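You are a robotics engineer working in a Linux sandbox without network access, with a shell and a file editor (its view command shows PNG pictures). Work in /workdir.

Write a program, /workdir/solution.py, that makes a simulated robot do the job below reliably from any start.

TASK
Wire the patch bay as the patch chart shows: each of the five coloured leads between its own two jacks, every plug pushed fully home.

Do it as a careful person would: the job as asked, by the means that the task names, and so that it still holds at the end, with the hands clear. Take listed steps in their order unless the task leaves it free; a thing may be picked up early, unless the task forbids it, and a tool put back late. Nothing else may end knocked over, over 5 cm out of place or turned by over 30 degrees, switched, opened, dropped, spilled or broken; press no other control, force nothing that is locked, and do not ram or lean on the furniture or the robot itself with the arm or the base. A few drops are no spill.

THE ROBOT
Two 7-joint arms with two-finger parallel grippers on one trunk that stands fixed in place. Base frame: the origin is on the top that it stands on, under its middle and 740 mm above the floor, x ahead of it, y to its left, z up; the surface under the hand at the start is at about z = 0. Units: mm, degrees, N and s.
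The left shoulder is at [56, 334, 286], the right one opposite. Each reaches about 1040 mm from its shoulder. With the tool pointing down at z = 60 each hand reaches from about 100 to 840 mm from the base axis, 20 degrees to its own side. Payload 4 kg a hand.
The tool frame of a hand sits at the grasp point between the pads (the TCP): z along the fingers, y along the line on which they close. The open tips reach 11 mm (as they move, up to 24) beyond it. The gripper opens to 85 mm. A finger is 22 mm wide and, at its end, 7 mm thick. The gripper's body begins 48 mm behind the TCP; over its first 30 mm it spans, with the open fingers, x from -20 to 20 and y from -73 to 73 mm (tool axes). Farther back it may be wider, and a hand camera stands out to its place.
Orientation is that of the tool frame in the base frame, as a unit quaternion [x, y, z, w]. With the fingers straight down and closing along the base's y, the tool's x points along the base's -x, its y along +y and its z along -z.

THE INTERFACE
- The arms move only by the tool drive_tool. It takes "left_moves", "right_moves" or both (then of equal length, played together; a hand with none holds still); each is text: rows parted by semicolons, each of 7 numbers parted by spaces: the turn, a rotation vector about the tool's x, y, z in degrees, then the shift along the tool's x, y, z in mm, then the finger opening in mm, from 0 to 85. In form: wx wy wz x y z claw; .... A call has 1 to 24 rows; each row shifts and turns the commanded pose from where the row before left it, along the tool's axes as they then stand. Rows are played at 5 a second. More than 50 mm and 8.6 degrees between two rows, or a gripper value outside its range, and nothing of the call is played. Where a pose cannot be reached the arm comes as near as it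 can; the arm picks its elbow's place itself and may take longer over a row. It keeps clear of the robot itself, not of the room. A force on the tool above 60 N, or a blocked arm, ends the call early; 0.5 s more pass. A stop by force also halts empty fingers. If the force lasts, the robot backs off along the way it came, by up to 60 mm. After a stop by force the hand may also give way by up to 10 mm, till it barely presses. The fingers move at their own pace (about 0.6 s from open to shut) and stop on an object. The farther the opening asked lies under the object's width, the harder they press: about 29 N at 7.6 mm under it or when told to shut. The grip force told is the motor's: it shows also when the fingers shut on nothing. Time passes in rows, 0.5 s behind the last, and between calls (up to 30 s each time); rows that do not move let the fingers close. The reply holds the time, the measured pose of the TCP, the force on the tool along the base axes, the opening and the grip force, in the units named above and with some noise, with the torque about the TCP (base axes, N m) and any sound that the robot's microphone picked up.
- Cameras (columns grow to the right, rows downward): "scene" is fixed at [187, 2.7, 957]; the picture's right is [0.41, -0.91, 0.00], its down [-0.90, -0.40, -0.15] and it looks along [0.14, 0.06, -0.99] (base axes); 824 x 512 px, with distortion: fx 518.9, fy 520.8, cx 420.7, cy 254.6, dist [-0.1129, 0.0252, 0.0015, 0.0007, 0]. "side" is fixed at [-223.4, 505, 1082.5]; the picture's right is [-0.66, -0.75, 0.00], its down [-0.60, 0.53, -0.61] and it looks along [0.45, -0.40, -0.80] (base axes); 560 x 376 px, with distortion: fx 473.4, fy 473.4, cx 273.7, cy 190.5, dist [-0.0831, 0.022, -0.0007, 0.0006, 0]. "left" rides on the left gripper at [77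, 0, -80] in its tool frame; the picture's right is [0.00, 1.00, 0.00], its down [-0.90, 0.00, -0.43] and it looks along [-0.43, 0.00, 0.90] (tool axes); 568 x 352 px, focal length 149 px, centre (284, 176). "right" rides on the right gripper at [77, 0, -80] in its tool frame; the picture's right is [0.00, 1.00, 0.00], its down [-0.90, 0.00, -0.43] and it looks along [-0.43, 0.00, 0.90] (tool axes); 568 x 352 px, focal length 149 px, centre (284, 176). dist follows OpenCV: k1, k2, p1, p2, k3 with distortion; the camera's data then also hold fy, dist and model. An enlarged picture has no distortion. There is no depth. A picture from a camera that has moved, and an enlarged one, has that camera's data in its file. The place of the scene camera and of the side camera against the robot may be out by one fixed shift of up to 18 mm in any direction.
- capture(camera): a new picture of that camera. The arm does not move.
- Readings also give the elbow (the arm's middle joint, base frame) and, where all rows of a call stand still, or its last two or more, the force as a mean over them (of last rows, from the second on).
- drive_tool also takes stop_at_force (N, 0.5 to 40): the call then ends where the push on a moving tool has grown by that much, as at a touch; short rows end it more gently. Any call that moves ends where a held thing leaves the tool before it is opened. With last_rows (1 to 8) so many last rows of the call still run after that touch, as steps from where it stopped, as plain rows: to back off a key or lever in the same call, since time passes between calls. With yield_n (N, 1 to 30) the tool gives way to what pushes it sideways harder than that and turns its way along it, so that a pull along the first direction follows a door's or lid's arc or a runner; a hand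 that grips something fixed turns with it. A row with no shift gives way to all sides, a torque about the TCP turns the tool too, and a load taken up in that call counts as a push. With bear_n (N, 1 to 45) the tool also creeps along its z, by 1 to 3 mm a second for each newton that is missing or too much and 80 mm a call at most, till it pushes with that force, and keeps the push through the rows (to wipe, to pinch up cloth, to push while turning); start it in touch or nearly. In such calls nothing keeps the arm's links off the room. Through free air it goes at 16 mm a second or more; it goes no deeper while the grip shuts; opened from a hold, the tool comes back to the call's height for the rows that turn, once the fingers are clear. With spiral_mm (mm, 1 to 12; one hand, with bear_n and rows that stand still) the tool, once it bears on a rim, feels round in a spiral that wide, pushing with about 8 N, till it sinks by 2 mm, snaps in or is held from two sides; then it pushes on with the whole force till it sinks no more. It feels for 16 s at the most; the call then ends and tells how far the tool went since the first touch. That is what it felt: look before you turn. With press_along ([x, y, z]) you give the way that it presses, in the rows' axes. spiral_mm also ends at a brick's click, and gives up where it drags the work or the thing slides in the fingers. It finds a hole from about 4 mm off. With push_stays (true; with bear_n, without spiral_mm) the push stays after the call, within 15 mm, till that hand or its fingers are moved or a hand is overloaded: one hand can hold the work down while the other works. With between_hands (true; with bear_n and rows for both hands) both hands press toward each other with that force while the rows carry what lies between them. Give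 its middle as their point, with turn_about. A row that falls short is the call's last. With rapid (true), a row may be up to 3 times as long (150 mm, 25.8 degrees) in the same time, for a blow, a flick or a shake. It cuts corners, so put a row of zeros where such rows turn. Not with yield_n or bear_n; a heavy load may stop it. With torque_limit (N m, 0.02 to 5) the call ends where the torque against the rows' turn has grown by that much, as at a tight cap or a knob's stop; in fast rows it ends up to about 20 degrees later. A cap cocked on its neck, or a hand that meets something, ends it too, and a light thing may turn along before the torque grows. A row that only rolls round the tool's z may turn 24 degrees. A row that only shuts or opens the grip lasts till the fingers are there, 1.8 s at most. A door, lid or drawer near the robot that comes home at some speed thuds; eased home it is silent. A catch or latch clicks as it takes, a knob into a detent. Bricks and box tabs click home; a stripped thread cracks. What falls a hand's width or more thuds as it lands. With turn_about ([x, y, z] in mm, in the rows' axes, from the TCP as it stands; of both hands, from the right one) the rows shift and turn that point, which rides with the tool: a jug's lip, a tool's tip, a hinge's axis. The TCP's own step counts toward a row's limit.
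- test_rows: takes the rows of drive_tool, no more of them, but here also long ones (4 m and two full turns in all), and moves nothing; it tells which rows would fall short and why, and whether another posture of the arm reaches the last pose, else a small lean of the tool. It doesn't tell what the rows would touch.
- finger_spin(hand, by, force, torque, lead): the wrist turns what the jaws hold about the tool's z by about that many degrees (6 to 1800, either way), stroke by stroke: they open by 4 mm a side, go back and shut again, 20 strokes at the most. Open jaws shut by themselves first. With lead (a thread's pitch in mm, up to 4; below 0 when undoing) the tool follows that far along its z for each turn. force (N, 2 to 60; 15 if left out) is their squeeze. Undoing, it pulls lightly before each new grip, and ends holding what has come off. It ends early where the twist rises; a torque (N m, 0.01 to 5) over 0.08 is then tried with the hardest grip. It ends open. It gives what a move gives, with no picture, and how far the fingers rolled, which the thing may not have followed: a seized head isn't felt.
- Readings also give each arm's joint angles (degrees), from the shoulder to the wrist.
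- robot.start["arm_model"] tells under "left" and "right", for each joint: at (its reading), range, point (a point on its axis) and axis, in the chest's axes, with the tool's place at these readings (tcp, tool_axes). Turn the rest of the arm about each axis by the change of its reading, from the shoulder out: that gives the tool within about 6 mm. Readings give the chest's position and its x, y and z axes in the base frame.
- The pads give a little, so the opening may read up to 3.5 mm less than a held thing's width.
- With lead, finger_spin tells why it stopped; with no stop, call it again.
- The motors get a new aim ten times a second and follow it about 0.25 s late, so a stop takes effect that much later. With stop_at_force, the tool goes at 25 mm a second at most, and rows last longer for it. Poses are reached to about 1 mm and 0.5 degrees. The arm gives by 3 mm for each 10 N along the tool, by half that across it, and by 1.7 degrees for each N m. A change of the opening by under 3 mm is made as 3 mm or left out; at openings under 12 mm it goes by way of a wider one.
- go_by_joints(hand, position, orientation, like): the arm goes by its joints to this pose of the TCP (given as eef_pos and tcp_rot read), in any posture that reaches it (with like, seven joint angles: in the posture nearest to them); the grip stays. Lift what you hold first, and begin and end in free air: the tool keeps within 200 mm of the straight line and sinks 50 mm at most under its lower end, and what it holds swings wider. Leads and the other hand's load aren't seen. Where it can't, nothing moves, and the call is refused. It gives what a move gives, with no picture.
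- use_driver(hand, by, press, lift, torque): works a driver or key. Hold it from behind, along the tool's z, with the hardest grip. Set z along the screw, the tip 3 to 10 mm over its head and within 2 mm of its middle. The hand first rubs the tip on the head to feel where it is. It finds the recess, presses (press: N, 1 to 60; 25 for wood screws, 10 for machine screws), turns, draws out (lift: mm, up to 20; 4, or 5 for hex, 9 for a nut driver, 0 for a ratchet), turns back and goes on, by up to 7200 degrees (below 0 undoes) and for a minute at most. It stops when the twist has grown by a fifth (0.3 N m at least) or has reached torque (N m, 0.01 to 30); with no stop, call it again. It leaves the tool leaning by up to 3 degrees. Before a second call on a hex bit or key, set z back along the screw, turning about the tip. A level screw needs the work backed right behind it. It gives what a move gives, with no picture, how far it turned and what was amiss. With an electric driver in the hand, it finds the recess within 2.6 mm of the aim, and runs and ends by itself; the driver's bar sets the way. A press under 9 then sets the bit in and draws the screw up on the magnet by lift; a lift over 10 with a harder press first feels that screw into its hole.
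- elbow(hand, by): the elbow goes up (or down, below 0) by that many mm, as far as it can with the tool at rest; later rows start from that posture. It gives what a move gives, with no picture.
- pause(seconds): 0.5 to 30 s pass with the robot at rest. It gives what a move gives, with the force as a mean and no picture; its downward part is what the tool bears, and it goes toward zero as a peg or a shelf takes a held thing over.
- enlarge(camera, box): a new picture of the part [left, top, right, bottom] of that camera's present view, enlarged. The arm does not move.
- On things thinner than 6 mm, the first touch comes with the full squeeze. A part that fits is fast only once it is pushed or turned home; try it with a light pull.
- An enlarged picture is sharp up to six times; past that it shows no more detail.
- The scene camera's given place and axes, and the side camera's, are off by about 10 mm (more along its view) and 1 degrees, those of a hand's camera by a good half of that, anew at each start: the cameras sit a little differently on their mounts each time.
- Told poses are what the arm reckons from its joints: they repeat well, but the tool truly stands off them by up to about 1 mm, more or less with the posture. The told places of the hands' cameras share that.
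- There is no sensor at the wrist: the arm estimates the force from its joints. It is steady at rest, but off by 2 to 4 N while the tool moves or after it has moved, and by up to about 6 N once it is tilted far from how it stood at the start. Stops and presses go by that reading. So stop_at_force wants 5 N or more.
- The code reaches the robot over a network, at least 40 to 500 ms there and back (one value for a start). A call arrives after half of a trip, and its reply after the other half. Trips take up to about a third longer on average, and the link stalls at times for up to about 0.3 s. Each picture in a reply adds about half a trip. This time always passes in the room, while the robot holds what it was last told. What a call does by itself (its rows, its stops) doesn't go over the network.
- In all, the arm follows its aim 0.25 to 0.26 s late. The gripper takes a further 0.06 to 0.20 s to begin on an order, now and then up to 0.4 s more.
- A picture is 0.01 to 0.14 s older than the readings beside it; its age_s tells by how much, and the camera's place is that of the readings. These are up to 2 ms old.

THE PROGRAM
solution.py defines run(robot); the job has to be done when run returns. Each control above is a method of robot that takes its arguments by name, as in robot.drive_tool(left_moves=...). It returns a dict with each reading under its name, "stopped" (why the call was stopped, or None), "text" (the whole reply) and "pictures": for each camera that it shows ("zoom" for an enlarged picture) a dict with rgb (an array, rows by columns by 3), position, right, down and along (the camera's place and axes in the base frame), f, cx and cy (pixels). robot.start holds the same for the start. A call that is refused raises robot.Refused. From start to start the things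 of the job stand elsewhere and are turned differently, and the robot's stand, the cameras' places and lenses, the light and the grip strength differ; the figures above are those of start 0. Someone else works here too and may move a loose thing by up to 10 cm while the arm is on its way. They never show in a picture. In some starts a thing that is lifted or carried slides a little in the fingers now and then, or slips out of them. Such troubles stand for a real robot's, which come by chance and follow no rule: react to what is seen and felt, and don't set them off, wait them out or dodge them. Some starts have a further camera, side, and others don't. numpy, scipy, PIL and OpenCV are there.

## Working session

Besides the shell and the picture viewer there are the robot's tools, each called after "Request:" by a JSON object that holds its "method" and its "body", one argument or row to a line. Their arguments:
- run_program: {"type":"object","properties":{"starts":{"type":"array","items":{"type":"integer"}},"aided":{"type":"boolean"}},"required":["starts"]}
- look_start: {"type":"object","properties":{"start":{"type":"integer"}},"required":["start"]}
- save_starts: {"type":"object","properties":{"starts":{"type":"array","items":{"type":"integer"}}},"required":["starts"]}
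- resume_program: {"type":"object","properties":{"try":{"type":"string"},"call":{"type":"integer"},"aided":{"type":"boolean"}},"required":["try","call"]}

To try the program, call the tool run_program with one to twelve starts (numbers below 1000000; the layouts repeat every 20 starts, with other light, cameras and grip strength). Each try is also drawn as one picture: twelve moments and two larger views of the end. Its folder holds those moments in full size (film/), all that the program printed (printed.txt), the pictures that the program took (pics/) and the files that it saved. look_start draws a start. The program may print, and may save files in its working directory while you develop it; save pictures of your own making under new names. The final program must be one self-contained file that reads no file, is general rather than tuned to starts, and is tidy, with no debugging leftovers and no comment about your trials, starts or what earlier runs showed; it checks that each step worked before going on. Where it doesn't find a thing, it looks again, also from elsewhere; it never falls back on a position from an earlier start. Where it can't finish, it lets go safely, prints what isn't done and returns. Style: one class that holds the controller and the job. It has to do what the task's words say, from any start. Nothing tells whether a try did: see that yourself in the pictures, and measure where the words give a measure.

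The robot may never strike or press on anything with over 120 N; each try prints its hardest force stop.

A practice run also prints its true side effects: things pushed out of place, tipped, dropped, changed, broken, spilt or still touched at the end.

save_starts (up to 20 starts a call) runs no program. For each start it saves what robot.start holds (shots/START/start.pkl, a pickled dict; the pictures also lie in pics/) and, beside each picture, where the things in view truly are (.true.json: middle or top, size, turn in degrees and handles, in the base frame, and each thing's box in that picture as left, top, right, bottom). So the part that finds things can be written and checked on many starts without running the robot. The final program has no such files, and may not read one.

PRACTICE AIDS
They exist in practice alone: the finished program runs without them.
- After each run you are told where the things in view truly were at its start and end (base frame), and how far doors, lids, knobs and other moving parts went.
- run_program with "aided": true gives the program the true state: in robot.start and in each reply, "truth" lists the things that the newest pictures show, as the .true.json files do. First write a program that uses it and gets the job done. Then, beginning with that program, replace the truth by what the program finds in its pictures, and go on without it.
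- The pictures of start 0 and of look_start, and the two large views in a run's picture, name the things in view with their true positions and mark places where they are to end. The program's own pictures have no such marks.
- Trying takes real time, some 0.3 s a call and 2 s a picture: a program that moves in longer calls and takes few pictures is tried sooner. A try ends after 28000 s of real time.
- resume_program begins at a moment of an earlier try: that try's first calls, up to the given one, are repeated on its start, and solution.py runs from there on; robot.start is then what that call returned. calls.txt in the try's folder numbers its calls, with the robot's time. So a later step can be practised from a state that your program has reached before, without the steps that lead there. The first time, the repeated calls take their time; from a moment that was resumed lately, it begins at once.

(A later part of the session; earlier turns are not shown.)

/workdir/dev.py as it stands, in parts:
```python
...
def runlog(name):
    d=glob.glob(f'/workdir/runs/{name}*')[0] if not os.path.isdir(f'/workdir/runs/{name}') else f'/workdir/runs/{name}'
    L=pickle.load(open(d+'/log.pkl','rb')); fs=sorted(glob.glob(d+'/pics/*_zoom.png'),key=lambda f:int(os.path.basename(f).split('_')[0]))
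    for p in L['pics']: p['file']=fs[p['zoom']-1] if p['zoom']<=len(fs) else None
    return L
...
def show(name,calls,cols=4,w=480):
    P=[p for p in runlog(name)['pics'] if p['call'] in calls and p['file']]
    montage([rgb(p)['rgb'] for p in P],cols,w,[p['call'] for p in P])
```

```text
[402 t1180 r2527]   caught angle 35.0 head 22 [  2.5 -43. ]
[409 t1187 r2552]   BAY True [ 13.4 -31.2  15.8] 0.37
[413 t1200 r2571]   push [[0.1, 11.8, 2.3, -0.2, 0.0]] 6 head -150 [-0.   0.4 -0.1  2.4  0.3] 1.48 tilt 2.6 true 2 dcentre [-1.3  0.8 -0.1]
[426 t1233 r2625]   push [[0.3, 11.0, 2.8, 0.2, 0.1]] 5 head 60 [-2.   0.7  1.5  0.2 -0.1] 1.21 tilt 0.5 true 1 dcentre [1.  0.2 1.5]
[438 t1265 r2658] inspect 0:0/0.76 10:0/0.60 1:0/0.49 11:-3/0.86 8:0/0.50 3:0/0.82 7:0/0.66 2:0/0.72 6:0/0.82 5:0/0.90   
[439 t1270 r2662] END seated 10 places 5

start 70: the program ran to its end; ended at 1554 s after 615 calls; force stops 0; side effects: none; picture: runs/041_start70/film.png
truly, at the start (base frame, mm): red patch lead middle [408.0, 343.0, 3.0]; red plug middle [287.0, 359.0, 7.0], turned -88.0 degrees; red plug middle [288.0, 319.0, 7.0], turned -88.0 degrees; yellow patch lead middle [273.0, -88.0, 3.0]; yellow plug middle [152.0, -74.0, 7.0], turned -87.0 degrees; yellow plug middle [154.0, -114.0, 7.0], turned -87.0 degrees; blue patch lead middle [324.0, -189.0, 3.0]; blue plug middle [203.0, -182.0, 7.0], turned -84.0 degrees; blue plug middle [207.0, -222.0, 7.0], turned -84.0 degrees; green patch lead middle [431.0, 74.0, 3.0]; green plug middle [411.0, -47.0, 7.0], turned 0.0 degrees; green plug middle [451.0, -47.0, 7.0], turned 0.0 degrees; white patch lead middle [427.0, 240.0, 3.0]; white plug middle [324.0, 264.0, 7.0], turned -94.0 degrees; white plug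 middle [320.0, 224.0, 7.0], turned -94.0 degrees; patch chart middle [573.0, 102.0, 133.0], turned -90.0 degrees
truly, at the end (base frame, mm): red patch lead middle [343.0, 10.0, 85.0]; red plug middle [309.0, 89.0, 60.0], turned 177.0 degrees; red plug middle [296.0, -74.0, 60.0], turned -27.0 degrees; yellow patch lead middle [274.0, 0.0, 106.0]; yellow plug middle [351.0, -102.0, 60.0], turned 7.0 degrees; yellow plug middle [262.0, 78.0, 60.0], turned 57.0 degrees; blue patch lead middle [320.0, 76.0, 90.0]; blue plug middle [271.0, 40.0, 60.0], turned -72.0 degrees; blue plug middle [326.0, 12.0, 60.0], turned 12.0 degrees; green patch lead middle [352.0, 3.0, 75.0]; green plug middle [279.0, 2.0, 60.0], turned -137.0 degrees; green plug middle [334.0, -26.0, 60.0], turned -63.0 degrees; white patch lead middle [304.0, -10.0, 86.0]; white plug middle [336.0, 49.0, 65.0], turned -164.0 degrees; white plug middle [304.0, -112.0, 60.0], turned 176.0 degrees; patch bay middle [306.0, -12.0, 27.0], turned -78.0 degrees
 cost 6.6 angle 35.0 roll 8.0 head 70 
    !! call 465 heard: pop
    !! call 467 heard: pop
[468 t1226 r2793]  show left first right {'r': (11, 15, 45, ''), 'l': (1, 90, 35, '')} cost 5.6 heads 148/15 z 251 slant -45 swing 
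[475 t1240 r2829]   hang  off [-12.4  49.5 -41. ] tilt 12 fit 1.04 edges 2.50 [2.49, 2.5, 2.5, 2.5, 2.5, 2.5, 2.5, 2.5] true tilt 12 err [ 1.6 -0.3  0.4]
[479 t1250 r2853]   hang  off [-8.9 -0.5 -1.1] tilt 13 fit 0.65 edges 2.27 [2.27, 2.27, 2.27, 2.27, 2.27, 2.27, 2.27, 2.27] true tilt 12 err [1.5 0.8 0.3]
[481 t1260 r2874]   caught angle 45.0 head -5 [ -8.1 -48.9]
[491 t1275 r2911]   push [[0.0, 15.1, 1.4, 0.3, 0.1]] 11 head 15 [-0.1 -1.   0.8 -1.6  0.6] 1.22 tilt 2.0 true 1 dcentre [ 0.7 -1.  -0.3]
[501 t1301 r2987]   push [[0.3, 14.1, 2.1, 0.1, -0.1]] 1 head 90 [-1.4 -1.1 -0.3  0.2  1.7] 1.27 tilt 1.8 true 2 dcentre [-0.7 -0.9 -0.2]
[519 t1337 r3033] inspect 8:0/0.82 3:0/0.77 0:0/0.80 10:0/0.80 7:0/0.79 2:0/0.78 5:0/0.75 6:0/0.83 11:-1/0.24 1:28/0.46   {1: np.float64(28.0)}
[519 t1337 r3033] WIRE white
[519 t1337 r3033]   PULL 1
[519 t1337 r3034]  pick left cost 1.5 angle 45.0 roll -40.0 head 118 swing
[527 t1360 r3060]   TAKE FAILED [(523, 23, 180, ''), (524, 23, 130, ''), (525, 23, 119, 'stop'), (526, 23, 119, ''), (527, 23, 258, '')] [316.6  52.3  99.    0.  -90. ]
[543 t1387 r3093] inspect 8:0/0.83 3:0/0.73 0:0/0.78 10:0/0.80 7:0/0.77 2:0/0.71 5:0/0.76 6:0/0.85 11:-1/0.24 1:27/0.39   {1: np.float64(27.0)}
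[556 t1408 r3124] inspect 8:0/0.83 3:0/0.73 0:0/0.78 10:0/0.79 7:0/0.78 2:0/0.72 5:0/0.76 6:0/0.85 11:-1/0.25 1:28/0.40   {1: np.float64(28.0)}
[556 t1408 r3124] WIRE white
[556 t1408 r3124]   PULL 1
[556 t1408 r3127]  pick left cost 3.7 angle 45.0 roll 156.0 head -78 
    !! call 562 heard: pop
[575 t1459 r3180] inspect 8:0/0.64 3:0/0.85 0:0/0.89 10:0/0.84 7:0/0.67 2:0/0.68 5:-1/0.85 6:-1/0.88 11:-3/0.74 1:-3/0.29   
[589 t1501 r3213] inspect 8:0/0.64 3:0/0.81 0:0/0.87 10:0/0.71 7:0/0.73 2:0/0.73 5:0/0.81 6:0/0.88 11:-1/0.63 1:15/0.43   {1: np.float64(15.0)}
[589 t1501 r3213] WIRE white
[589 t1501 r3213]   PULL 1
[590 t1506 r3217]  pick left cost 6.0 angle 35.0 roll -16.0 head 94 swing
[599 t1525 r3245]   TAKE FAILED [(595, 23, 121, ''), (596, 22, 104, ''), (597, 0, 101, ''), (598, 23, 101, ''), (599, 23, 261, '')] [317.7  52.2  86.    0.  -90. ]
[612 t1554 r3270] inspect 8:0/0.64 3:0/0.79 0:-3/0.70 10:0/0.74 7:0/0.73 2:0/0.74 5:0/0.80 6:0/0.80 11:-1/0.59 1:-3/0.18 STRUCK {1} 
DEV CAP
[612 t1554 r3270] END seated 9 places 11

start 73: the program ran to its end; ended at 1546 s after 557 calls; force stops 0; side effects: none; picture: runs/041_start73/film.png
truly, at the start (base frame, mm): red patch lead middle [520.0, 455.0, 3.0]; red plug middle [450.0, 553.0, 7.0], turned -140.0 degrees; red plug middle [419.0, 527.0, 7.0], turned -140.0 degrees; yellow patch lead middle [237.0, 192.0, 3.0]; yellow plug middle [209.0, 310.0, 7.0], turned -158.0 degrees; yellow plug middle [172.0, 295.0, 7.0], turned -158.0 degrees; blue patch lead middle [204.0, -1.0, 3.0]; blue plug middle [164.0, 114.0, 7.0], turned -151.0 degrees; blue plug middle [129.0, 95.0, 7.0], turned -152.0 degrees; green patch lead middle [514.0, 168.0, 3.0]; green plug middle [408.0, 108.0, 7.0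], turned -51.0 degrees; green plug middle [433.0, 77.0, 7.0], turned -51.0 degrees; white patch lead middle [574.0, 352.0, 3.0]; white plug middle [487.0, 438.0, 7.0], turned -126.0 degrees; white plug middle [464.0, 406.0, 7.0], turned -126.0 degrees; patch chart middle [628.0, 80.0, 133.0], turned -136.0 degrees
truly, at the end (base frame, mm): red patch lead middle [411.0, 271.0, 92.0]; red plug middle [318.0, 220.0, 60.0], turned 171.0 degrees; red plug middle [465.0, 290.0, 60.0], turned 24.0 degrees; yellow patch lead middle [347.0, 268.0, 123.0]; yellow plug middle [433.0, 325.0, 60.0], turned -165.0 degrees; yellow plug middle [322.0, 158.0, 60.0], turned -171.0 degrees; blue patch lead middle [388.0, 244.0, 111.0]; blue plug middle [408.0, 237.0, 60.0], turned -88.0 degrees; blue plug middle [404.0, 299.0, 60.0], turned 109.0 degrees; green patch lead middle [416.0, 227.0, 104.0]; green plug middle [379.0, 211.0, 60.0], turned 39.0 degrees; green plug middle [376.0, 273.0, 60.0], turned 176.0 degrees; white patch lead middle [385.0, 199.0, 84.0]; white plug middle [437.0, 264.0, 60.0], turned -151.0 degrees; white plug middle [289.0, 194.0, 60.0], turned 31.0 degrees
0.3 -0. ] tilt 35 fit 0.71 edges 2.06 [2.06, 2.06, 2.06, 2.06, 2.06, 2.06, 2.06, 2.06] true tilt 35 err [ 0.5  0.5 -0.4]
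[422 t1205 r2683]   caught angle 35.0 head 43 [ 28.2 -56.7]
[432 t1222 r2718]   push [[-0.4, 11.3, 1.6, 0.1, -0.1]] 7 head -135 [ 1.  -0.4 -0.1  0.7 -0.1] 1.46 tilt 1.0 true 0 dcentre [-0.  -0.6 -0.8]
[444 t1250 r2783]   push [[3.2, 13.1, 1.5, 0.0, -0.2], [1.2, 15.7, 3.6, 0.2, -0.2], [-0.7, 16.8, 1.8, 0.3, -0.6]] 2 head 90 [ 0.2  0.2  0.4 -0.5 -0.5] 1.45 tilt 0.5 true 1 dcentre [1.  0.2 0.6]
[446 t1260 r2802] WIRE yellow
[446 t1260 r2803]  pick right cost 1.6 angle 45.0 roll -4.0 head -110 swing
[476 t1334 r2963]   WORK FREE True (array([137., -67.]), np.False_) calls 18 [ 326.4 -159.4  267.6]
[481 t1359 r3004]  show right first right {'r': (5, 60, 45, ''), 'l': (6, -135, 45, '')} cost 1.5 heads 60/-129 z 245 slant -45 swing 
[488 t1372 r3025]   hang  off [25.5 22.  -3.6] tilt 25 fit 0.95 edges 2.41 [2.41, 2.41, 2.41, 2.41, 2.41, 2.41, 2.41, 2.41] true tilt 26 err [0.4 1.  0.4]
[492 t1382 r3044]   hang  off [-0.4 -0.  -0.1] tilt 26 fit 0.96 edges 2.50 [2.5, 2.5, 2.5, 2.5, 2.5, 2.5, 2.5, 2.5] true tilt 26 err [0.  1.  0.3]
[494 t1394 r3053]   caught angle 45.0 head -129 [ 19.9 -43.6]
[499 t1402 r3067]   HOLD  [-1.2 -0.6  2.9 29.  -0.4] 1.33 tilt 28.7 true 34 dcentre [-2.1 -0.5  4.3]
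[499 t1402 r3067]   LINE UP FAILED 5 [ 381.8  232.7 -133.5] [24.0, -0.66, 0.07] [-1.2 -0.6  2.9 29.  -0.4] 1.33 tilt 28.7 true 34 dcentre [-2.1 -0.5  4.3] 14.0
[499 t1402 r3067]   HAND OVER
[506 t1422 r3102]  show left first left {'l': (6, -120, 45, ''), 'r': (5, 60, 45, '')} cost 0.5 heads -120/36 z 245 slant -45  
[513 t1433 r3129]   hang  off [ -2.  -55.9  24.1] tilt 21 fit 1.09 edges 2.31 [2.31, 2.31, 2.31, 2.31, 2.31, 2.31, 2.31, 2.31] true tilt 20 err [3.8 0.3 0.8]
[517 t1445 r3145]   hang  off [-3.2  1.1 -0.6] tilt 20 fit 1.10 edges 2.30 [2.3, 2.3, 2.3, 2.3, 2.3, 2.3, 2.3, 2.3] true tilt 20 err [0.3 0.2 0.2]
[519 t1455 r3154]   caught angle 45.0 head 36 [  8.  -26.9]
[526 t1462 r3174]   BAY True [-4.7 10.5 -4.2] 0.44
[530 t1474 r3192]   push [[-0.2, 14.7, 2.3, 0.2, -0.0]] 6 head -120 [ 0.8 -0.5 -1.   0.8  0.4] 1.50 tilt 0.9 true 1 dcentre [ 0.1  0.  -0.8]
[540 t1499 r3233]   push [[-0.0, 9.5, 1.8, -0.2, 0.2]] 5 head 45 [-1.  -0.1 -0.4 -1.  -0.1] 1.51 tilt 1.2 true 1 dcentre [ 0.2 -0.4 -0. ]
[554 t1538 r3268] inspect 10:0/0.75 0:0/0.66 1:0/0.52 11:-3/0.84 3:-3/0.80 8:0/0.77 7:0/0.66 2:0/0.68 6:0/0.81 5:-3/0.94   
[557 t1546 r3274] END seated 10 places 7

start 76: the program ran to its end; ended at 1225 s after 429 calls; force stops 0; side effects: none; picture: runs/041_start76/film.png
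truly, at the start (base frame, mm): red patch lead middle [402.0, 354.0, 3.0]; red plug middle [280.0, 361.0, 7.0], turned -84.0 degrees; red plug middle [285.0, 321.0, 7.0], turned -84.0 degrees; yellow patch lead middle [233.0, -109.0, 3.0]; yellow plug middle [111.0, -107.0, 7.0], turned -81.0 degrees; yellow plug middle [117.0, -147.0, 7.0], turned -82.0 degrees; blue patch lead middle [416.0, -313.0, 3.0]; blue plug middle [328.0, -229.0, 7.0], turned -125.0 degrees; blue plug middle [306.0, -261.0, 7.0], turned -125.0 degrees; green patch lead middle [453.0, 53.0, 3.0]; green plug middle [388.0, -47.0, 7.0], turned -30.0 degrees; green plug middle [423.0, -67.0, 7.0], turned -30.0 degrees; white patch lead middle [426.0, 237.0, 3.0]; white plug middle [324.0, 282.0, 7.0], turned -83.0 degrees; white plug middle [329.0, 242.0, 7.0], turned -83.0 degrees; patch chart middle [585.0, 111.0, 133.0], turned -89.0 degrees
truly, at the end (base frame, mm): red patch lead middle [253.0, 58.0, 156.0]; red plug middle [275.0, -30.0, 60.0], turned -45.0 degrees; red plug middle [292.0, 132.0, 60.0], turned 164.0 degrees; yellow patch lead middle [310.0, 54.0, 134.0]; yellow plug middle [244.0, 123.0, 60.0], turned -109.0 degrees; yellow plug middle [330.0, -59.0, 60.0], turned 56.0 degrees; blue patch lead middle [291.0, 119.0, 123.0]; blue plug middle [252.0, 85.0, 60.0], turned -102.0 degrees; blue plug middle [307.0, 56.0, 60.0], turned 45.0 degrees; green patch lead middle [264.0, -21.0, 98.0]; green plug middle [314.0, 17.0, 60.0], turned 136.0 degrees; green plug middle [260.0, 46.0, 60.0], turned -59.0 degrees; white patch lead middle [266.0, -6.0, 99.0]; white plug middle [283.0, -69.0, 60.0], turned -81.0 degrees; white plug middle [299.0, 94.0, 60.0], turned 173.0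 degrees
 off [ 1.8 -0.7  1.3] tilt 13 fit 1.00 edges 2.54 [2.54, 2.54, 2.54, 2.54, 2.54, 2.54, 2.54, 2.54] true tilt 13 err [0.5 0.7 0.5]
[306 t908 r2013]   caught angle 45.0 head 157 [ -8.2 -49.9]
[311 t914 r2025]   HOLD  [ 0.  -0.4  2.1 37.4  0.1] 1.31 tilt 37.4 true 39 dcentre [-0.5  0.2  1.7]
[311 t914 r2025]   LINE UP FAILED 5 [267.6  37.6 -87.4] 0.5 [ 0.  -0.4  2.1 37.4  0.1] 1.31 tilt 37.4 true 39 dcentre [-0.5  0.2  1.7] 14.0
[311 t914 r2025]   HAND OVER
[316 t933 r2054]  show left first left {'l': (6, 150, 45, ''), 'r': (5, 45, 45, '')} cost 1.0 heads 150/45 z 165 slant -45  
[324 t949 r2087]   hang  off [13.6 30.6 29.4] tilt 16 fit 1.03 edges 2.33 [2.33, 2.33, 2.33, 2.33, 2.33, 2.33, 2.33, 2.33] true tilt 17 err [ 2.7 -0.7 -0.2]
[328 t960 r2109]   hang  off [-2.5  0.  -0.5] tilt 16 fit 1.12 edges 2.53 [2.52, 2.52, 2.53, 2.53, 2.53, 2.53, 2.53, 2.53] true tilt 17 err [ 0.7  0.2 -0.7]
[330 t972 r2119]   caught angle 45.0 head 25 [  9.7 -58.2]
[337 t978 r2138]   BAY True [19.2 -4.7  8.6] 0.37
[341 t989 r2159]   push [[-0.6, 9.9, 2.3, -0.4, 0.1]] 6 head 135 [ 0.8 -1.   1.4  0.1 -0.3] 1.58 tilt 0.5 true 1 dcentre [-0.2 -0.8 -0.3]
[351 t1013 r2203]   push [[-0.2, 14.9, 0.9, -0.5, -0.3]] 5 head 30 [-0.8 -0.7  0.6 -0.7 -0.5] 1.62 tilt 0.7 true 0 dcentre [ 0.8 -0.5 -0.5]
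[353 t1024 r2212] WIRE red
[356 t1032 r2218]  pick left cost 1.2 angle 55.0 roll 0.0 head -95 swing
[371 t1096 r2353]  show left first left {'l': (0, 150, 55, ''), 'r': (10, -105, 35, '')} cost 5.4 heads 150/-46 z 245 slant -45 swing 
[381 t1117 r2386]   hang  off [ 8.  15.6  8.5] tilt 2 fit 1.01 edges 2.54 [2.53, 2.53, 2.53, 2.53, 2.53, 2.53, 2.54, 2.54] true tilt 3 err [-2.   0.  -1.4]
[385 t1129 r2404]   hang  off [ 0.6 -0.3  0.7] tilt 3 fit 1.06 edges 2.48 [2.48, 2.48, 2.48, 2.48, 2.48, 2.48, 2.48, 2.48] true tilt 3 err [-1.4 -0.2 -0.7]
[387 t1138 r2413]   caught angle 35.0 head -66 [  0.1 -37.5]
[401 t1158 r2470]   ENTER  [ 0.2  0.3 -9.7] 0 [286.5  33.  -79.3] [34.0, -0.75, 0.17] [ 0.4 -1.  -0.8  5.1  0.9] 1.39 tilt 5.2 true 1 dcentre [ 0.4 -0.7 -1.2]
[403 t1161 r2483]   push [[-0.3, 15.7, 1.2, -0.2, 0.1]] 0 head 150 [ 0.4 -1.  -0.8  5.1  0.9] 1.39 tilt 5.2 true 1 dcentre [ 0.4 -0.7 -1.2]
[413 t1190 r2550]   push [[-0.3, 18.5, 1.5, -0.3, -0.0]] 10 head -105 [ 0.  -0.3  0.1  0.4  0.4] 1.49 tilt 0.4 true 1 dcentre [-1.  -0.1  1.3]
[425 t1216 r2591] inspect 2:0/0.69 7:0/0.68 8:0/0.61 3:0/0.61 1:-2/0.62 11:-3/0.85 6:0/0.65 5:-3/0.90 0:0/0.71 10:0/0.85   
[428 t1224 r2597] END seated 10 places 6

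start 77: the program ran to its end; ended at 1352 s after 491 calls; force stops 0; side effects: none; picture: runs/041_start77/film.png
truly, at the start (base frame, mm): red patch lead middle [386.0, 382.0, 3.0]; red plug middle [264.0, 387.0, 7.0], turned -83.0 degrees; red plug middle [269.0, 347.0, 7.0], turned -83.0 degrees; yellow patch lead middle [212.0, 72.0, 3.0]; yellow plug middle [100.0, 22.0, 7.0], turned -59.0 degrees; yellow plug middle [124.0, -11.0, 7.0], turned -56.0 degrees; blue patch lead middle [274.0, -134.0, 3.0]; blue plug middle [154.0, -155.0, 7.0], turned -71.0 degrees; blue plug middle [168.0, -192.0, 7.0], turned -71.0 degrees; green patch lead middle [359.0, 103.0, 3.0]; green plug middle [370.0, -18.0, 7.0], turned 15.0 degrees; green plug middle [409.0, -8.0, 7.0], turned 15.0 degrees; white patch lead middle [202.0, 137.0, 4.0]; white plug middle [87.0, 179.0, 7.0], turned -101.0 degrees; white plug middle [79.0, 139.0, 7.0], turned -100.0 degrees; patch chart middle [543.0, 148.0, 133.0], turned -89.0 degrees
truly, at the end (base frame, mm): red patch lead middle [376.0, 161.0, 137.0]; red plug middle [349.0, 255.0, 60.0], turned 165.0 degrees; red plug middle [311.0, 97.0, 60.0], turned -64.0 degrees; yellow patch lead middle [287.0, 135.0, 106.0]; yellow plug middle [361.0, 60.0, 60.0], turned 51.0 degrees; yellow plug middle [301.0, 252.0, 60.0], turned -177.0 degrees; blue patch lead middle [294.0, 147.0, 100.0]; blue plug middle [354.0, 177.0, 62.0], turned 33.0 degrees; blue plug middle [304.0, 213.0, 60.0], turned 175.0 degrees; green patch lead middle [330.0, 137.0, 93.0]; green plug middle [356.0, 138.0, 60.0], turned -143.0 degrees; green plug middle [306.0, 174.0, 60.0], turned 155.0 degrees; white patch lead middle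 [367.0, 126.0, 119.0]; white plug middle [352.0, 216.0, 60.0], turned -66.0 degrees; white plug middle [313.0, 57.0, 60.0], turned 30.0 degrees
1.4  0.5 -0.9]
[374 t1002 r2310]   hang  off [-0.5 -0.  -0.2] tilt 29 fit 1.12 edges 2.63 [2.63, 2.63, 2.63, 2.63, 2.63, 2.63, 2.63, 2.63] true tilt 29 err [ 0.9  0.4 -1.2]
[376 t1015 r2326]   caught angle 45.0 head 30 [ 20.  -56.1]
[381 t1022 r2350]   HOLD NONE [-0.3 -0.9 -1.1 40.6  0.4] 1.03 tilt 40.5 true 41 dcentre [ 0.  -1.2  0.2]
[383 t1024 r2356]   HOLD  [ 0.5 -0.6 -1.5 40.4  0.2] 1.13 tilt 40.4 true 41 dcentre [ 0.3 -1.  -0. ]
[383 t1024 r2356]   LINE UP FAILED 6 [311.6 183.7 -99.9] 0.38 [ 0.5 -0.6 -1.5 40.4  0.2] 1.13 tilt 40.4 true 41 dcentre [ 0.3 -1.  -0. ] 13.7
[383 t1024 r2356]   HAND OVER
[388 t1045 r2384]  show right first right {'r': (5, 30, 45, ''), 'l': (6, 165, 45, '')} cost 0.5 heads 30/170 z 245 slant -45  
[395 t1058 r2416]   hang  off [ 1.8  7.6 12.3] tilt 17 fit 0.70 edges 2.02 [1.95, 1.95, 1.95, 1.97, 2.01, 2.01, 2.02, 2.02] true tilt 18 err [3.3 0.1 0.8]
[399 t1066 r2431]   hang  off [-2.2 -0.4 -1.1] tilt 18 fit 0.88 edges 2.26 [2.26, 2.26, 2.26, 2.26, 2.26, 2.26, 2.26, 2.26] true tilt 18 err [ 0.8  0.8 -0.2]
[401 t1077 r2441]   caught angle 45.0 head 170 [ -8.  -59.7]
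[408 t1083 r2466]   BAY True [ 20.3 -31.   13.6] 0.48
[415 t1099 r2491]   push [[-0.0, 12.5, 3.3, 0.4, 0.3]] 5 head 15 [ 1.  -0.7  0.6 -0.1 -0.1] 1.48 tilt 0.1 true 0 dcentre [ 1.8 -0.1  1. ]
[425 t1127 r2541]   push [[-0.4, 16.0, 0.9, -0.1, -0.0]] 6 head 150 [ 0.1 -1.1 -0.1 -0.3  0.4] 1.51 tilt 0.1 true 1 dcentre [-0.  -0.8 -0.2]
[427 t1138 r2552] WIRE red
[427 t1138 r2555]  pick left cost 2.7 angle 66.0 roll 0.0 head -85 swing
[443 t1217 r2667]  show left first left {'l': (0, 165, 66, ''), 'r': (10, -90, 45, '')} cost 5.3 heads 165/-11 z 245 slant -45 swing 
[451 t1237 r2695]   hang  off [25.5  3.   8.4] tilt 4 fit 1.10 edges 2.44 [2.43, 2.44, 2.44, 2.44, 2.44, 2.44, 2.44, 2.44] true tilt 3 err [-0.2  1.1 -1.5]
[455 t1247 r2714]   hang  off [-0.3 -0.3  0.1] tilt 4 fit 1.10 edges 2.41 [1.84, 2.41, 2.41, 2.41, 2.41, 2.41, 2.41, 2.41] true tilt 3 err [-0.4  0.7 -1.4]
[457 t1260 r2724]   caught angle 45.0 head -51 [ -3.1 -46.9]
[465 t1274 r2752]   push [[-0.1, 14.4, 1.0, -0.1, 0.6]] 0 head 165 [ 0.8 -0.8  0.5  0.4 -0.2] 1.39 tilt 0.5 true 2 dcentre [-0.1 -0.4 -0.3]
[475 t1303 r2806]   push [[0.8, 14.5, 2.1, 0.1, -0.5]] 10 head -75 [-1.6 -0.8 -0.7  0.1  0.5] 1.45 tilt 0.6 true 0 dcentre [ 1.3 -0.8  1.1]
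[489 t1341 r2861] inspect 3:0/0.82 8:-1/0.73 7:0/0.83 2:0/0.79 11:-3/0.70 1:-1/0.85 5:-1/0.91 6:0/0.93 0:-1/0.96 10:0/0.94   
[491 t1351 r2869] END seated 10 places 7
```

```bash
cd /workdir; cat > lg.sh <<'E'
#!/bin/sh
for r in runs/$1*; do echo "== $r"; grep -vE "   hang  off|   caught angle|  show [a-z]* first.*[^D]$|   push \[|survey (left|right) \[[^]]*\]  [a-z ]|  pick (left|right)|refused after|calib" $r/printed.txt | cut -c1-${2:-200}; done
E
./lg.sh 041_start66 170; ./lg.sh 041_start59 170
```

```text
== runs/041_start66
[46 t142 r734] order g0.1 b2.0 r0.1 w2.1 y0.8
[46 t142 r734] WIRE green
[99 t314 r1021] WIRE blue
[116 t369 r1105]   BEGIN FAILED right False [ 447.8 -123.1  280.9  -82.4   -0.5  -44.8] [ 451.  -124.4  284.9  -82.5    0.   -45. ] None
[116 t369 r1105]   CATCH FAILED [(111, 14, 420, ''), (111, 14, 420, ''), (114, 14, 464, ''), (115, 40, 400, ''), (116, 40, 281, '')]
[157 t470 r1297] WIRE red
[208 t632 r1585] WIRE white
[219 t663 r1631]   WORK FREE True (array([-137.,  -67.]), np.False_) calls 1 [-123.9 -158.3  172. ]
[242 t740 r1797]   HOLD NONE [  2.6   1.8   9.1 -29.2  -4. ] 0.74 tilt 29.3 true 115 dcentre [-4.3  1.6 17.1]
[244 t742 r1802]   HOLD NONE [ 3.8  1.5  3.7 -4.3 -5.5] 0.74 tilt 7.1 true 115 dcentre [0.2 0.7 9.6]
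[244 t742 r1802]   LINE UP FAILED 11 [308.5  35.8 -88.9] [59.0, -0.86, 0.09] [ 3.8  1.5  3.7 -4.3 -5.5] 0.74 tilt 7.1 true 115 dcentre [0.2 0.7 9.6] 14.1
[244 t742 r1802]   HAND OVER
    !! call 245 stopped in row 11 (left hand): the arm was blocked; the commanded pose is now the measured one
[249 t761 r1866]  show left first left {'l': (1, 105, 45, ''), 'r': (11, 15, 45, '')} cost 4.0 heads 145/-9 z 245 slant -45  FAILED
[250 t764 r1877]  show left first right {'r': (11, 30, 45, ''), 'l': (1, 105, 45, '')} cost 4.1 heads 131/30 z 183 slant -45  FAILED
[251 t769 r1895]  show left first left {'l': (11, 105, 45, ''), 'r': (1, 75, 45, '')} cost 5.7 heads 145/-9 z 245 slant -45  FAILED
[252 t773 r1909]  show left first right {'r': (1, 75, 45, ''), 'l': (11, 90, 45, '')} cost 5.9 heads -174/75 z 251 slant -45  FAILED
[253 t777 r1926]  show left first right {'r': (11, 30, 45, ''), 'l': (1, 105, 45, '')} cost 6.4 heads 159/30 z 251 slant -45  FAILED
[254 t780 r1938]  show left first left {'l': (11, 90, 45, ''), 'r': (1, 75, 45, '')} cost 6.8 heads 130/-9 z 165 slant -45  FAILED
    !! call 255 stopped (left hand): the held thing left the tool; the commanded pose is now the measured one
    !! call 255 heard: thud, thud, thud
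stops so far: 1
stopped (left hand):
[255 t786 r1961]  show left first left {'l': (11, -90, 45, ''), 'r': (1, 75, 45, '')} cost 7.0 heads -130/19 z 245 slant -45 swing FAILED
[257 t791 r1966] WIRE white
[331 t965 r2220]   TAKE FAILED [(325, 23, 134, ''), (328, 24, 113, ''), (329, 24, 113, ''), (330, 23, 248, ''), (331, 23, 260, '')] [ 264.3 -129.8   63.7  344.5    0.7]
[337 t971 r2237] WIRE white
[351 t1011 r2295]   NOT SIGHTED [] None
[357 t1025 r2339] WIRE yellow
[368 t1064 r2410]   TAKE FAILED [(364, 23, 49, ''), (365, 22, 49, ''), (366, 23, 55, 'stop'), (367, 23, 55, 'stop'), (368, 23, 260, '')] [130.9 -58.6   7.1 199.4  -0.4]
[374 t1069 r2424] WIRE yellow
[384 t1099 r2457]   TAKE FAILED [(378, 23, 106, ''), (381, 23, 45, ''), (382, 23, 34, 'stop'), (383, 23, 34, ''), (384, 23, 261, '')] [118.4 -21.4   7.2 197.3  -0.5]
[390 t1104 r2480] WIRE yellow
[399 t1138 r2523]   TAKE FAILED [(394, 23, 109, ''), (396, 23, 50, ''), (397, 23, 49, 'stop'), (398, 23, 50, ''), (399, 23, 259, '')] [130.7 -58.6   7.1 199.4   0.4]
[429 t1207 r2631] inspect    
[429 t1207 r2631] WIRE white
[440 t1234 r2665]   NOT SIGHTED [] None
DEV CAP
[446 t1241 r2686] END seated 6 places 11
== runs/041_start59
[50 t147 r864] order g0.1 r0.2 w1.7 b4.4 y2.5
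[50 t147 r864] WIRE green
[108 t322 r1096] WIRE red
[162 t469 r1330] WIRE white
[213 t604 r1601]   ENTER  [-0.3 -0.1 -9.3] 1 [273.2  40.6 -90. ] [58.0, -1.47, 0.08] [ 1.9  0.5 -1.9  3.1  0.3] 1.20 tilt 3.5 true 1 dcentre [ 1.6  0.8 -0.8]
[217 t617 r1613] WIRE blue
[262 t746 r1829]   LINE UP FAILED 7 [272.6  40.8 -90. ] [44.0, -1.41, 0.07] [ 0.9  1.6  1.1  2.5 -1.1] 1.32 tilt 2.6 true 2 dcentre [0.7 2.3 0.5] 14.1
[265 t759 r1843] WIRE blue
[265 t759 r1843]   PULL 2
    !! call 271 heard: pop
[315 t884 r2058] WIRE yellow
[353 t974 r2191]   LINE UP FAILED 6 [270.1  41.6 -90.6] 0.15 [0.5 0.9 1.6 0.7 0. ] 1.40 tilt 0.6 true 1 dcentre [-0.1  1.7  2.1] 14.1
[353 t974 r2191]   HAND OVER
[389 t1070 r2403]   LINE UP FAILED 6 [270.5  36.8 -90.5] 0.2 [-1.   0.7  1.6 -1.5  0.3] 1.36 tilt 1.7 true 3 dcentre [0.2 1.9 1.3] 14.1
[392 t1086 r2434] WIRE yellow
[392 t1086 r2434]   PULL 5
    !! call 398 heard: pop
[431 t1197 r2656]   LINE UP FAILED 6 [271.4  39.  -89.8] [22.0, -1.28, 0.07] [-1.4  0.5  3.4  1.7  0.1] 1.43 tilt 1.4 true 1 dcentre [0.2 1.5 0.6] 13.7
[434 t1210 r2672] WIRE yellow
[434 t1210 r2672]   PULL 5
    !! call 439 heard: pop
[470 t1290 r2833]   ENTER MISSED [-0.7 -1.1 -1.2] 5 [270.4  36.2 -90.3] [32.0, -2.44, 0.1] [2.9 0.4 2.6 3.7 1.1] 1.31 tilt 3.8 true 1 dcentre [ 3.9  0.6 -0.8]
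[490 t1330 r2923]   LINE UP FAILED 6 [270.2  36.3 -90.5] 0.18 [-0.2  1.2 -1.5 -0.  -0.3] 1.56 tilt 0.3 true 1 dcentre [0.  2.  1.6] 13.7
[505 t1374 r2972] inspect 8:0/0.73 3:0/0.66 0:0/0.94 10:0/0.76 11:-2/0.56 1:-1/0.69 7:0/0.86 2:0/0.73 5:0/0.77   
[505 t1374 r2972] WIRE yellow
[505 t1374 r2972]   PULL 5
    !! call 510 heard: pop
[524 t1443 r3118]   hang NONE off [-1.5  1.5 -1.2] tilt 65 fit 1.05 edges 1.27 [0.92, 0.92, 0.92, 0.97, 1.27, 1.27, 1.27, 1.27] true tilt 65 err [-2.1  0.7 -3.2]
[525 t1452 r3125]   CATCH FAILED [(517, 40, 366, ''), (519, 40, 365, ''), (521, 40, 356, ''), (523, 40, 299, ''), (525, 40, 365, '')]
[538 t1484 r3181]   hang NONE off [ 0.1  4.3 -2. ] tilt 60 fit 1.12 edges 1.08 [0.9, 0.93, 0.95, 0.96, 0.96, 0.99, 1.0, 1.08] true tilt 65 err [-2.1  0.  -3.2]
[539 t1493 r3187]   CATCH FAILED [(531, 40, 365, ''), (533, 40, 366, ''), (535, 40, 362, ''), (537, 40, 306, ''), (539, 40, 365, '')]
[552 t1523 r3240]   hang NONE off [-0.1  1.4 -0.8] tilt 65 fit 1.11 edges 1.30 [1.01, 1.01, 1.02, 1.07, 1.09, 1.09, 1.12, 1.3] true tilt 65 err [-1.2  0.7 -2.3]
[553 t1532 r3248]   CATCH FAILED [(545, 40, 286, ''), (547, 40, 285, ''), (549, 40, 280, ''), (551, 40, 225, ''), (553, 40, 286, '')]
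[566 t1564 r3304]   hang NONE off [-10.9   3.9 -11.3] tilt 45 fit 0.49 edges 1.15 [1.04, 1.06, 1.06, 1.06, 1.11, 1.15, 1.15, 1.15] true tilt 65 err [-15.1   3.5 -16.3]
[567 t1573 r3311]   CATCH FAILED [(559, 40, 371, ''), (561, 40, 371, ''), (563, 40, 368, ''), (565, 40, 312, ''), (567, 40, 372, '')]
[571 t1595 r3340]   LAID DOWN [ -4.7 136.6 206.9]
[571 t1595 r3340] WIRE yellow
[576 t1601 r3348] survey left [223. -38.]  
[582 t1611 r3362] survey left [-227.  -39.]  
[612 t1692 r3487]   hang NONE off [ -2.9  -3.4 -16.2] tilt 37 fit 0.18 edges 1.21 [1.04, 1.1, 1.12, 1.16, 1.17, 1.19, 1.19, 1.21] true tilt 66 err [ 15.6  -1.5 -89.3]
[613 t1698 r3491]   CATCH FAILED [(605, 40, 285, ''), (607, 40, 284, ''), (609, 40, 167, ''), (611, 40, 169, ''), (613, 40, 285, '')]
[652 t1781 r3661]   PUSH FAILED [[2.6, 26.4, 1.5, -0.1, 0.8], [1.0, 32.6, 3.7, 0.2, -0.1]] 6 head 165 [ 0.5  0.6  0.3  1.2 -0.2] 1.40 tilt 1.3 true 0 dcentre [-0.2  1.3  
[665 t1802 r3732]   PUSH FAILED [[2.8, 28.6, 5.4, 0.3, -0.8], [1.4, 33.9, 4.7, 0.7, -0.6]] 6 head 165 [-1.5  0.7 -2.4  1.2 -0.4] 1.45 tilt 1.0 true 1 dcentre [0.2 1.2 0.7
[668 t1805 r3744]   LINE UP FAILED 6 [272.7  42.4 -90.2] [18.0, -1.77, 0.07] [-1.7  1.  -3.3  1.9 -0.6] 1.38 tilt 1.8 true 2 dcentre [0.1 1.9 0.8] 13.7
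DEV CAP
[671 t1818 r3769] END seated 9 places 11
```

```bash
cd /workdir; sed -n '/WIRE white/,/call 255/p' runs/041_start66/printed.txt | head -24 | cut -c1-220; sed -n 214,256p runs/041_start66/calls.txt | cut -c1-260; export OMP_NUM_THREADS=1; python -c "
from dev import *
L=runlog('041_start66'); C=[p['call'] for p in L['pics'] if 208<p['call']<265]; print(C)
show('041_start66',C,4,480)"
```

```text
[208 t632 r1585] WIRE white
[208 t632 r1592]  pick right cost 1.3 angle 55.0 roll 0.0 head -64 
[219 t663 r1631]   WORK FREE True (array([-137.,  -67.]), np.False_) calls 1 [-123.9 -158.3  172. ]
[224 t691 r1684]  show right first right {'r': (11, 15, 55, ''), 'l': (1, 105, 45, '')} cost 4.7 heads 15/131 z 165 slant -10 swing 
[231 t705 r1724]   hang  off [ 59.3 105.5 -53.8] tilt 17 fit 0.30 edges 1.57 [1.33, 1.34, 1.34, 1.34, 1.54, 1.54, 1.57, 1.57] true tilt 15 err [-9.4  0.3  1.6]
[235 t718 r1764]   hang  off [ 5.1  2.4 -1.6] tilt 14 fit 0.59 edges 2.38 [1.52, 2.04, 2.35, 2.38, 2.38, 2.38, 2.38, 2.38] true tilt 15 err [-0.9 -0.  -0.1]
[237 t733 r1778]   caught angle 45.0 head 152 [  8.  -57.9]
[242 t740 r1797]   HOLD NONE [  2.6   1.8   9.1 -29.2  -4. ] 0.74 tilt 29.3 true 115 dcentre [-4.3  1.6 17.1]
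[244 t742 r1802]   HOLD NONE [ 3.8  1.5  3.7 -4.3 -5.5] 0.74 tilt 7.1 true 115 dcentre [0.2 0.7 9.6]
[244 t742 r1802]   LINE UP FAILED 11 [308.5  35.8 -88.9] [59.0, -0.86, 0.09] [ 3.8  1.5  3.7 -4.3 -5.5] 0.74 tilt 7.1 true 115 dcentre [0.2 0.7 9.6] 14.1
[244 t742 r1802]   HAND OVER
    !! call 245 stopped in row 11 (left hand): the arm was blocked; the commanded pose is now the measured one
[249 t761 r1866]  show left first left {'l': (1, 105, 45, ''), 'r': (11, 15, 45, '')} cost 4.0 heads 145/-9 z 245 slant -45  FAILED
[250 t764 r1877]  show left first right {'r': (11, 30, 45, ''), 'l': (1, 105, 45, '')} cost 4.1 heads 131/30 z 183 slant -45  FAILED
[251 t769 r1895]  show left first left {'l': (11, 105, 45, ''), 'r': (1, 75, 45, '')} cost 5.7 heads 145/-9 z 245 slant -45  FAILED
[252 t773 r1909]  show left first right {'r': (1, 75, 45, ''), 'l': (11, 90, 45, '')} cost 5.9 heads -174/75 z 251 slant -45  FAILED
[253 t777 r1926]  show left first right {'r': (11, 30, 45, ''), 'l': (1, 105, 45, '')} cost 6.4 heads 159/30 z 251 slant -45  FAILED
[254 t780 r1938]  show left first left {'l': (11, 90, 45, ''), 'r': (1, 75, 45, '')} cost 6.8 heads 130/-9 z 165 slant -45  FAILED
    !! call 255 stopped (left hand): the held thing left the tool; the commanded pose is now the measured one
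[257 t791 r1966] WIRE white
[264 t798 r1998] survey left [225. -40.]  y[53,-189,8,-74,-2] y[91,-177,9,-74,-6]
[270 t815 r2015] survey left [-225.  -40.]  y[53,-189,8,-74,-2] y[91,-177,9,-74,-6]
[276 t825 r2028] survey left [ 40. 130.]  y[53,-189,8,-74,-2] y[91,-177,9,-74,-6]
[282 t835 r2043] survey left [  -0. -150.]  y[53,-191,8,-72,-3] y[91,-180,8,-70,-3]
214 646.3 s enlarge
215 649.4 s drive_tool
216 650.9 s drive_tool
217 652.1 s drive_tool
218 661.7 s drive_tool
219 663.0 s drive_tool
220 674.1 s drive_tool
221 680.9 s go_by_joints
222 685.5 s go_by_joints
223 690.0 s go_by_joints
224 690.8 s drive_tool
225 692.4 s drive_tool
226 696.4 s drive_tool
227 702.1 s pause
228 703.7 s drive_tool
229 703.9 s enlarge
230 705.2 s drive_tool
231 705.4 s enlarge
232 717.1 s drive_tool
233 717.3 s enlarge
234 718.4 s drive_tool
235 718.8 s enlarge
236 731.6 s drive_tool
237 733.3 s drive_tool
238 735.0 s drive_tool
239 738.0 s drive_tool
240 738.9 s drive_tool
241 740.0 s drive_tool
242 740.2 s enlarge
243 741.7 s drive_tool
244 741.8 s enlarge
245 746.0 s drive_tool
246 747.4 s drive_tool
247 754.4 s drive_tool
248 757.7 s drive_tool
249 761.3 s drive_tool
250 764.5 s drive_tool
251 769.2 s drive_tool
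252 772.8 s drive_tool
253 776.9 s drive_tool
254 779.9 s drive_tool
255 785.7 s go_by_joints
256 787.4 s drive_tool
[212, 214, 229, 231, 233, 235, 242, 244, 261, 263, 264]
```

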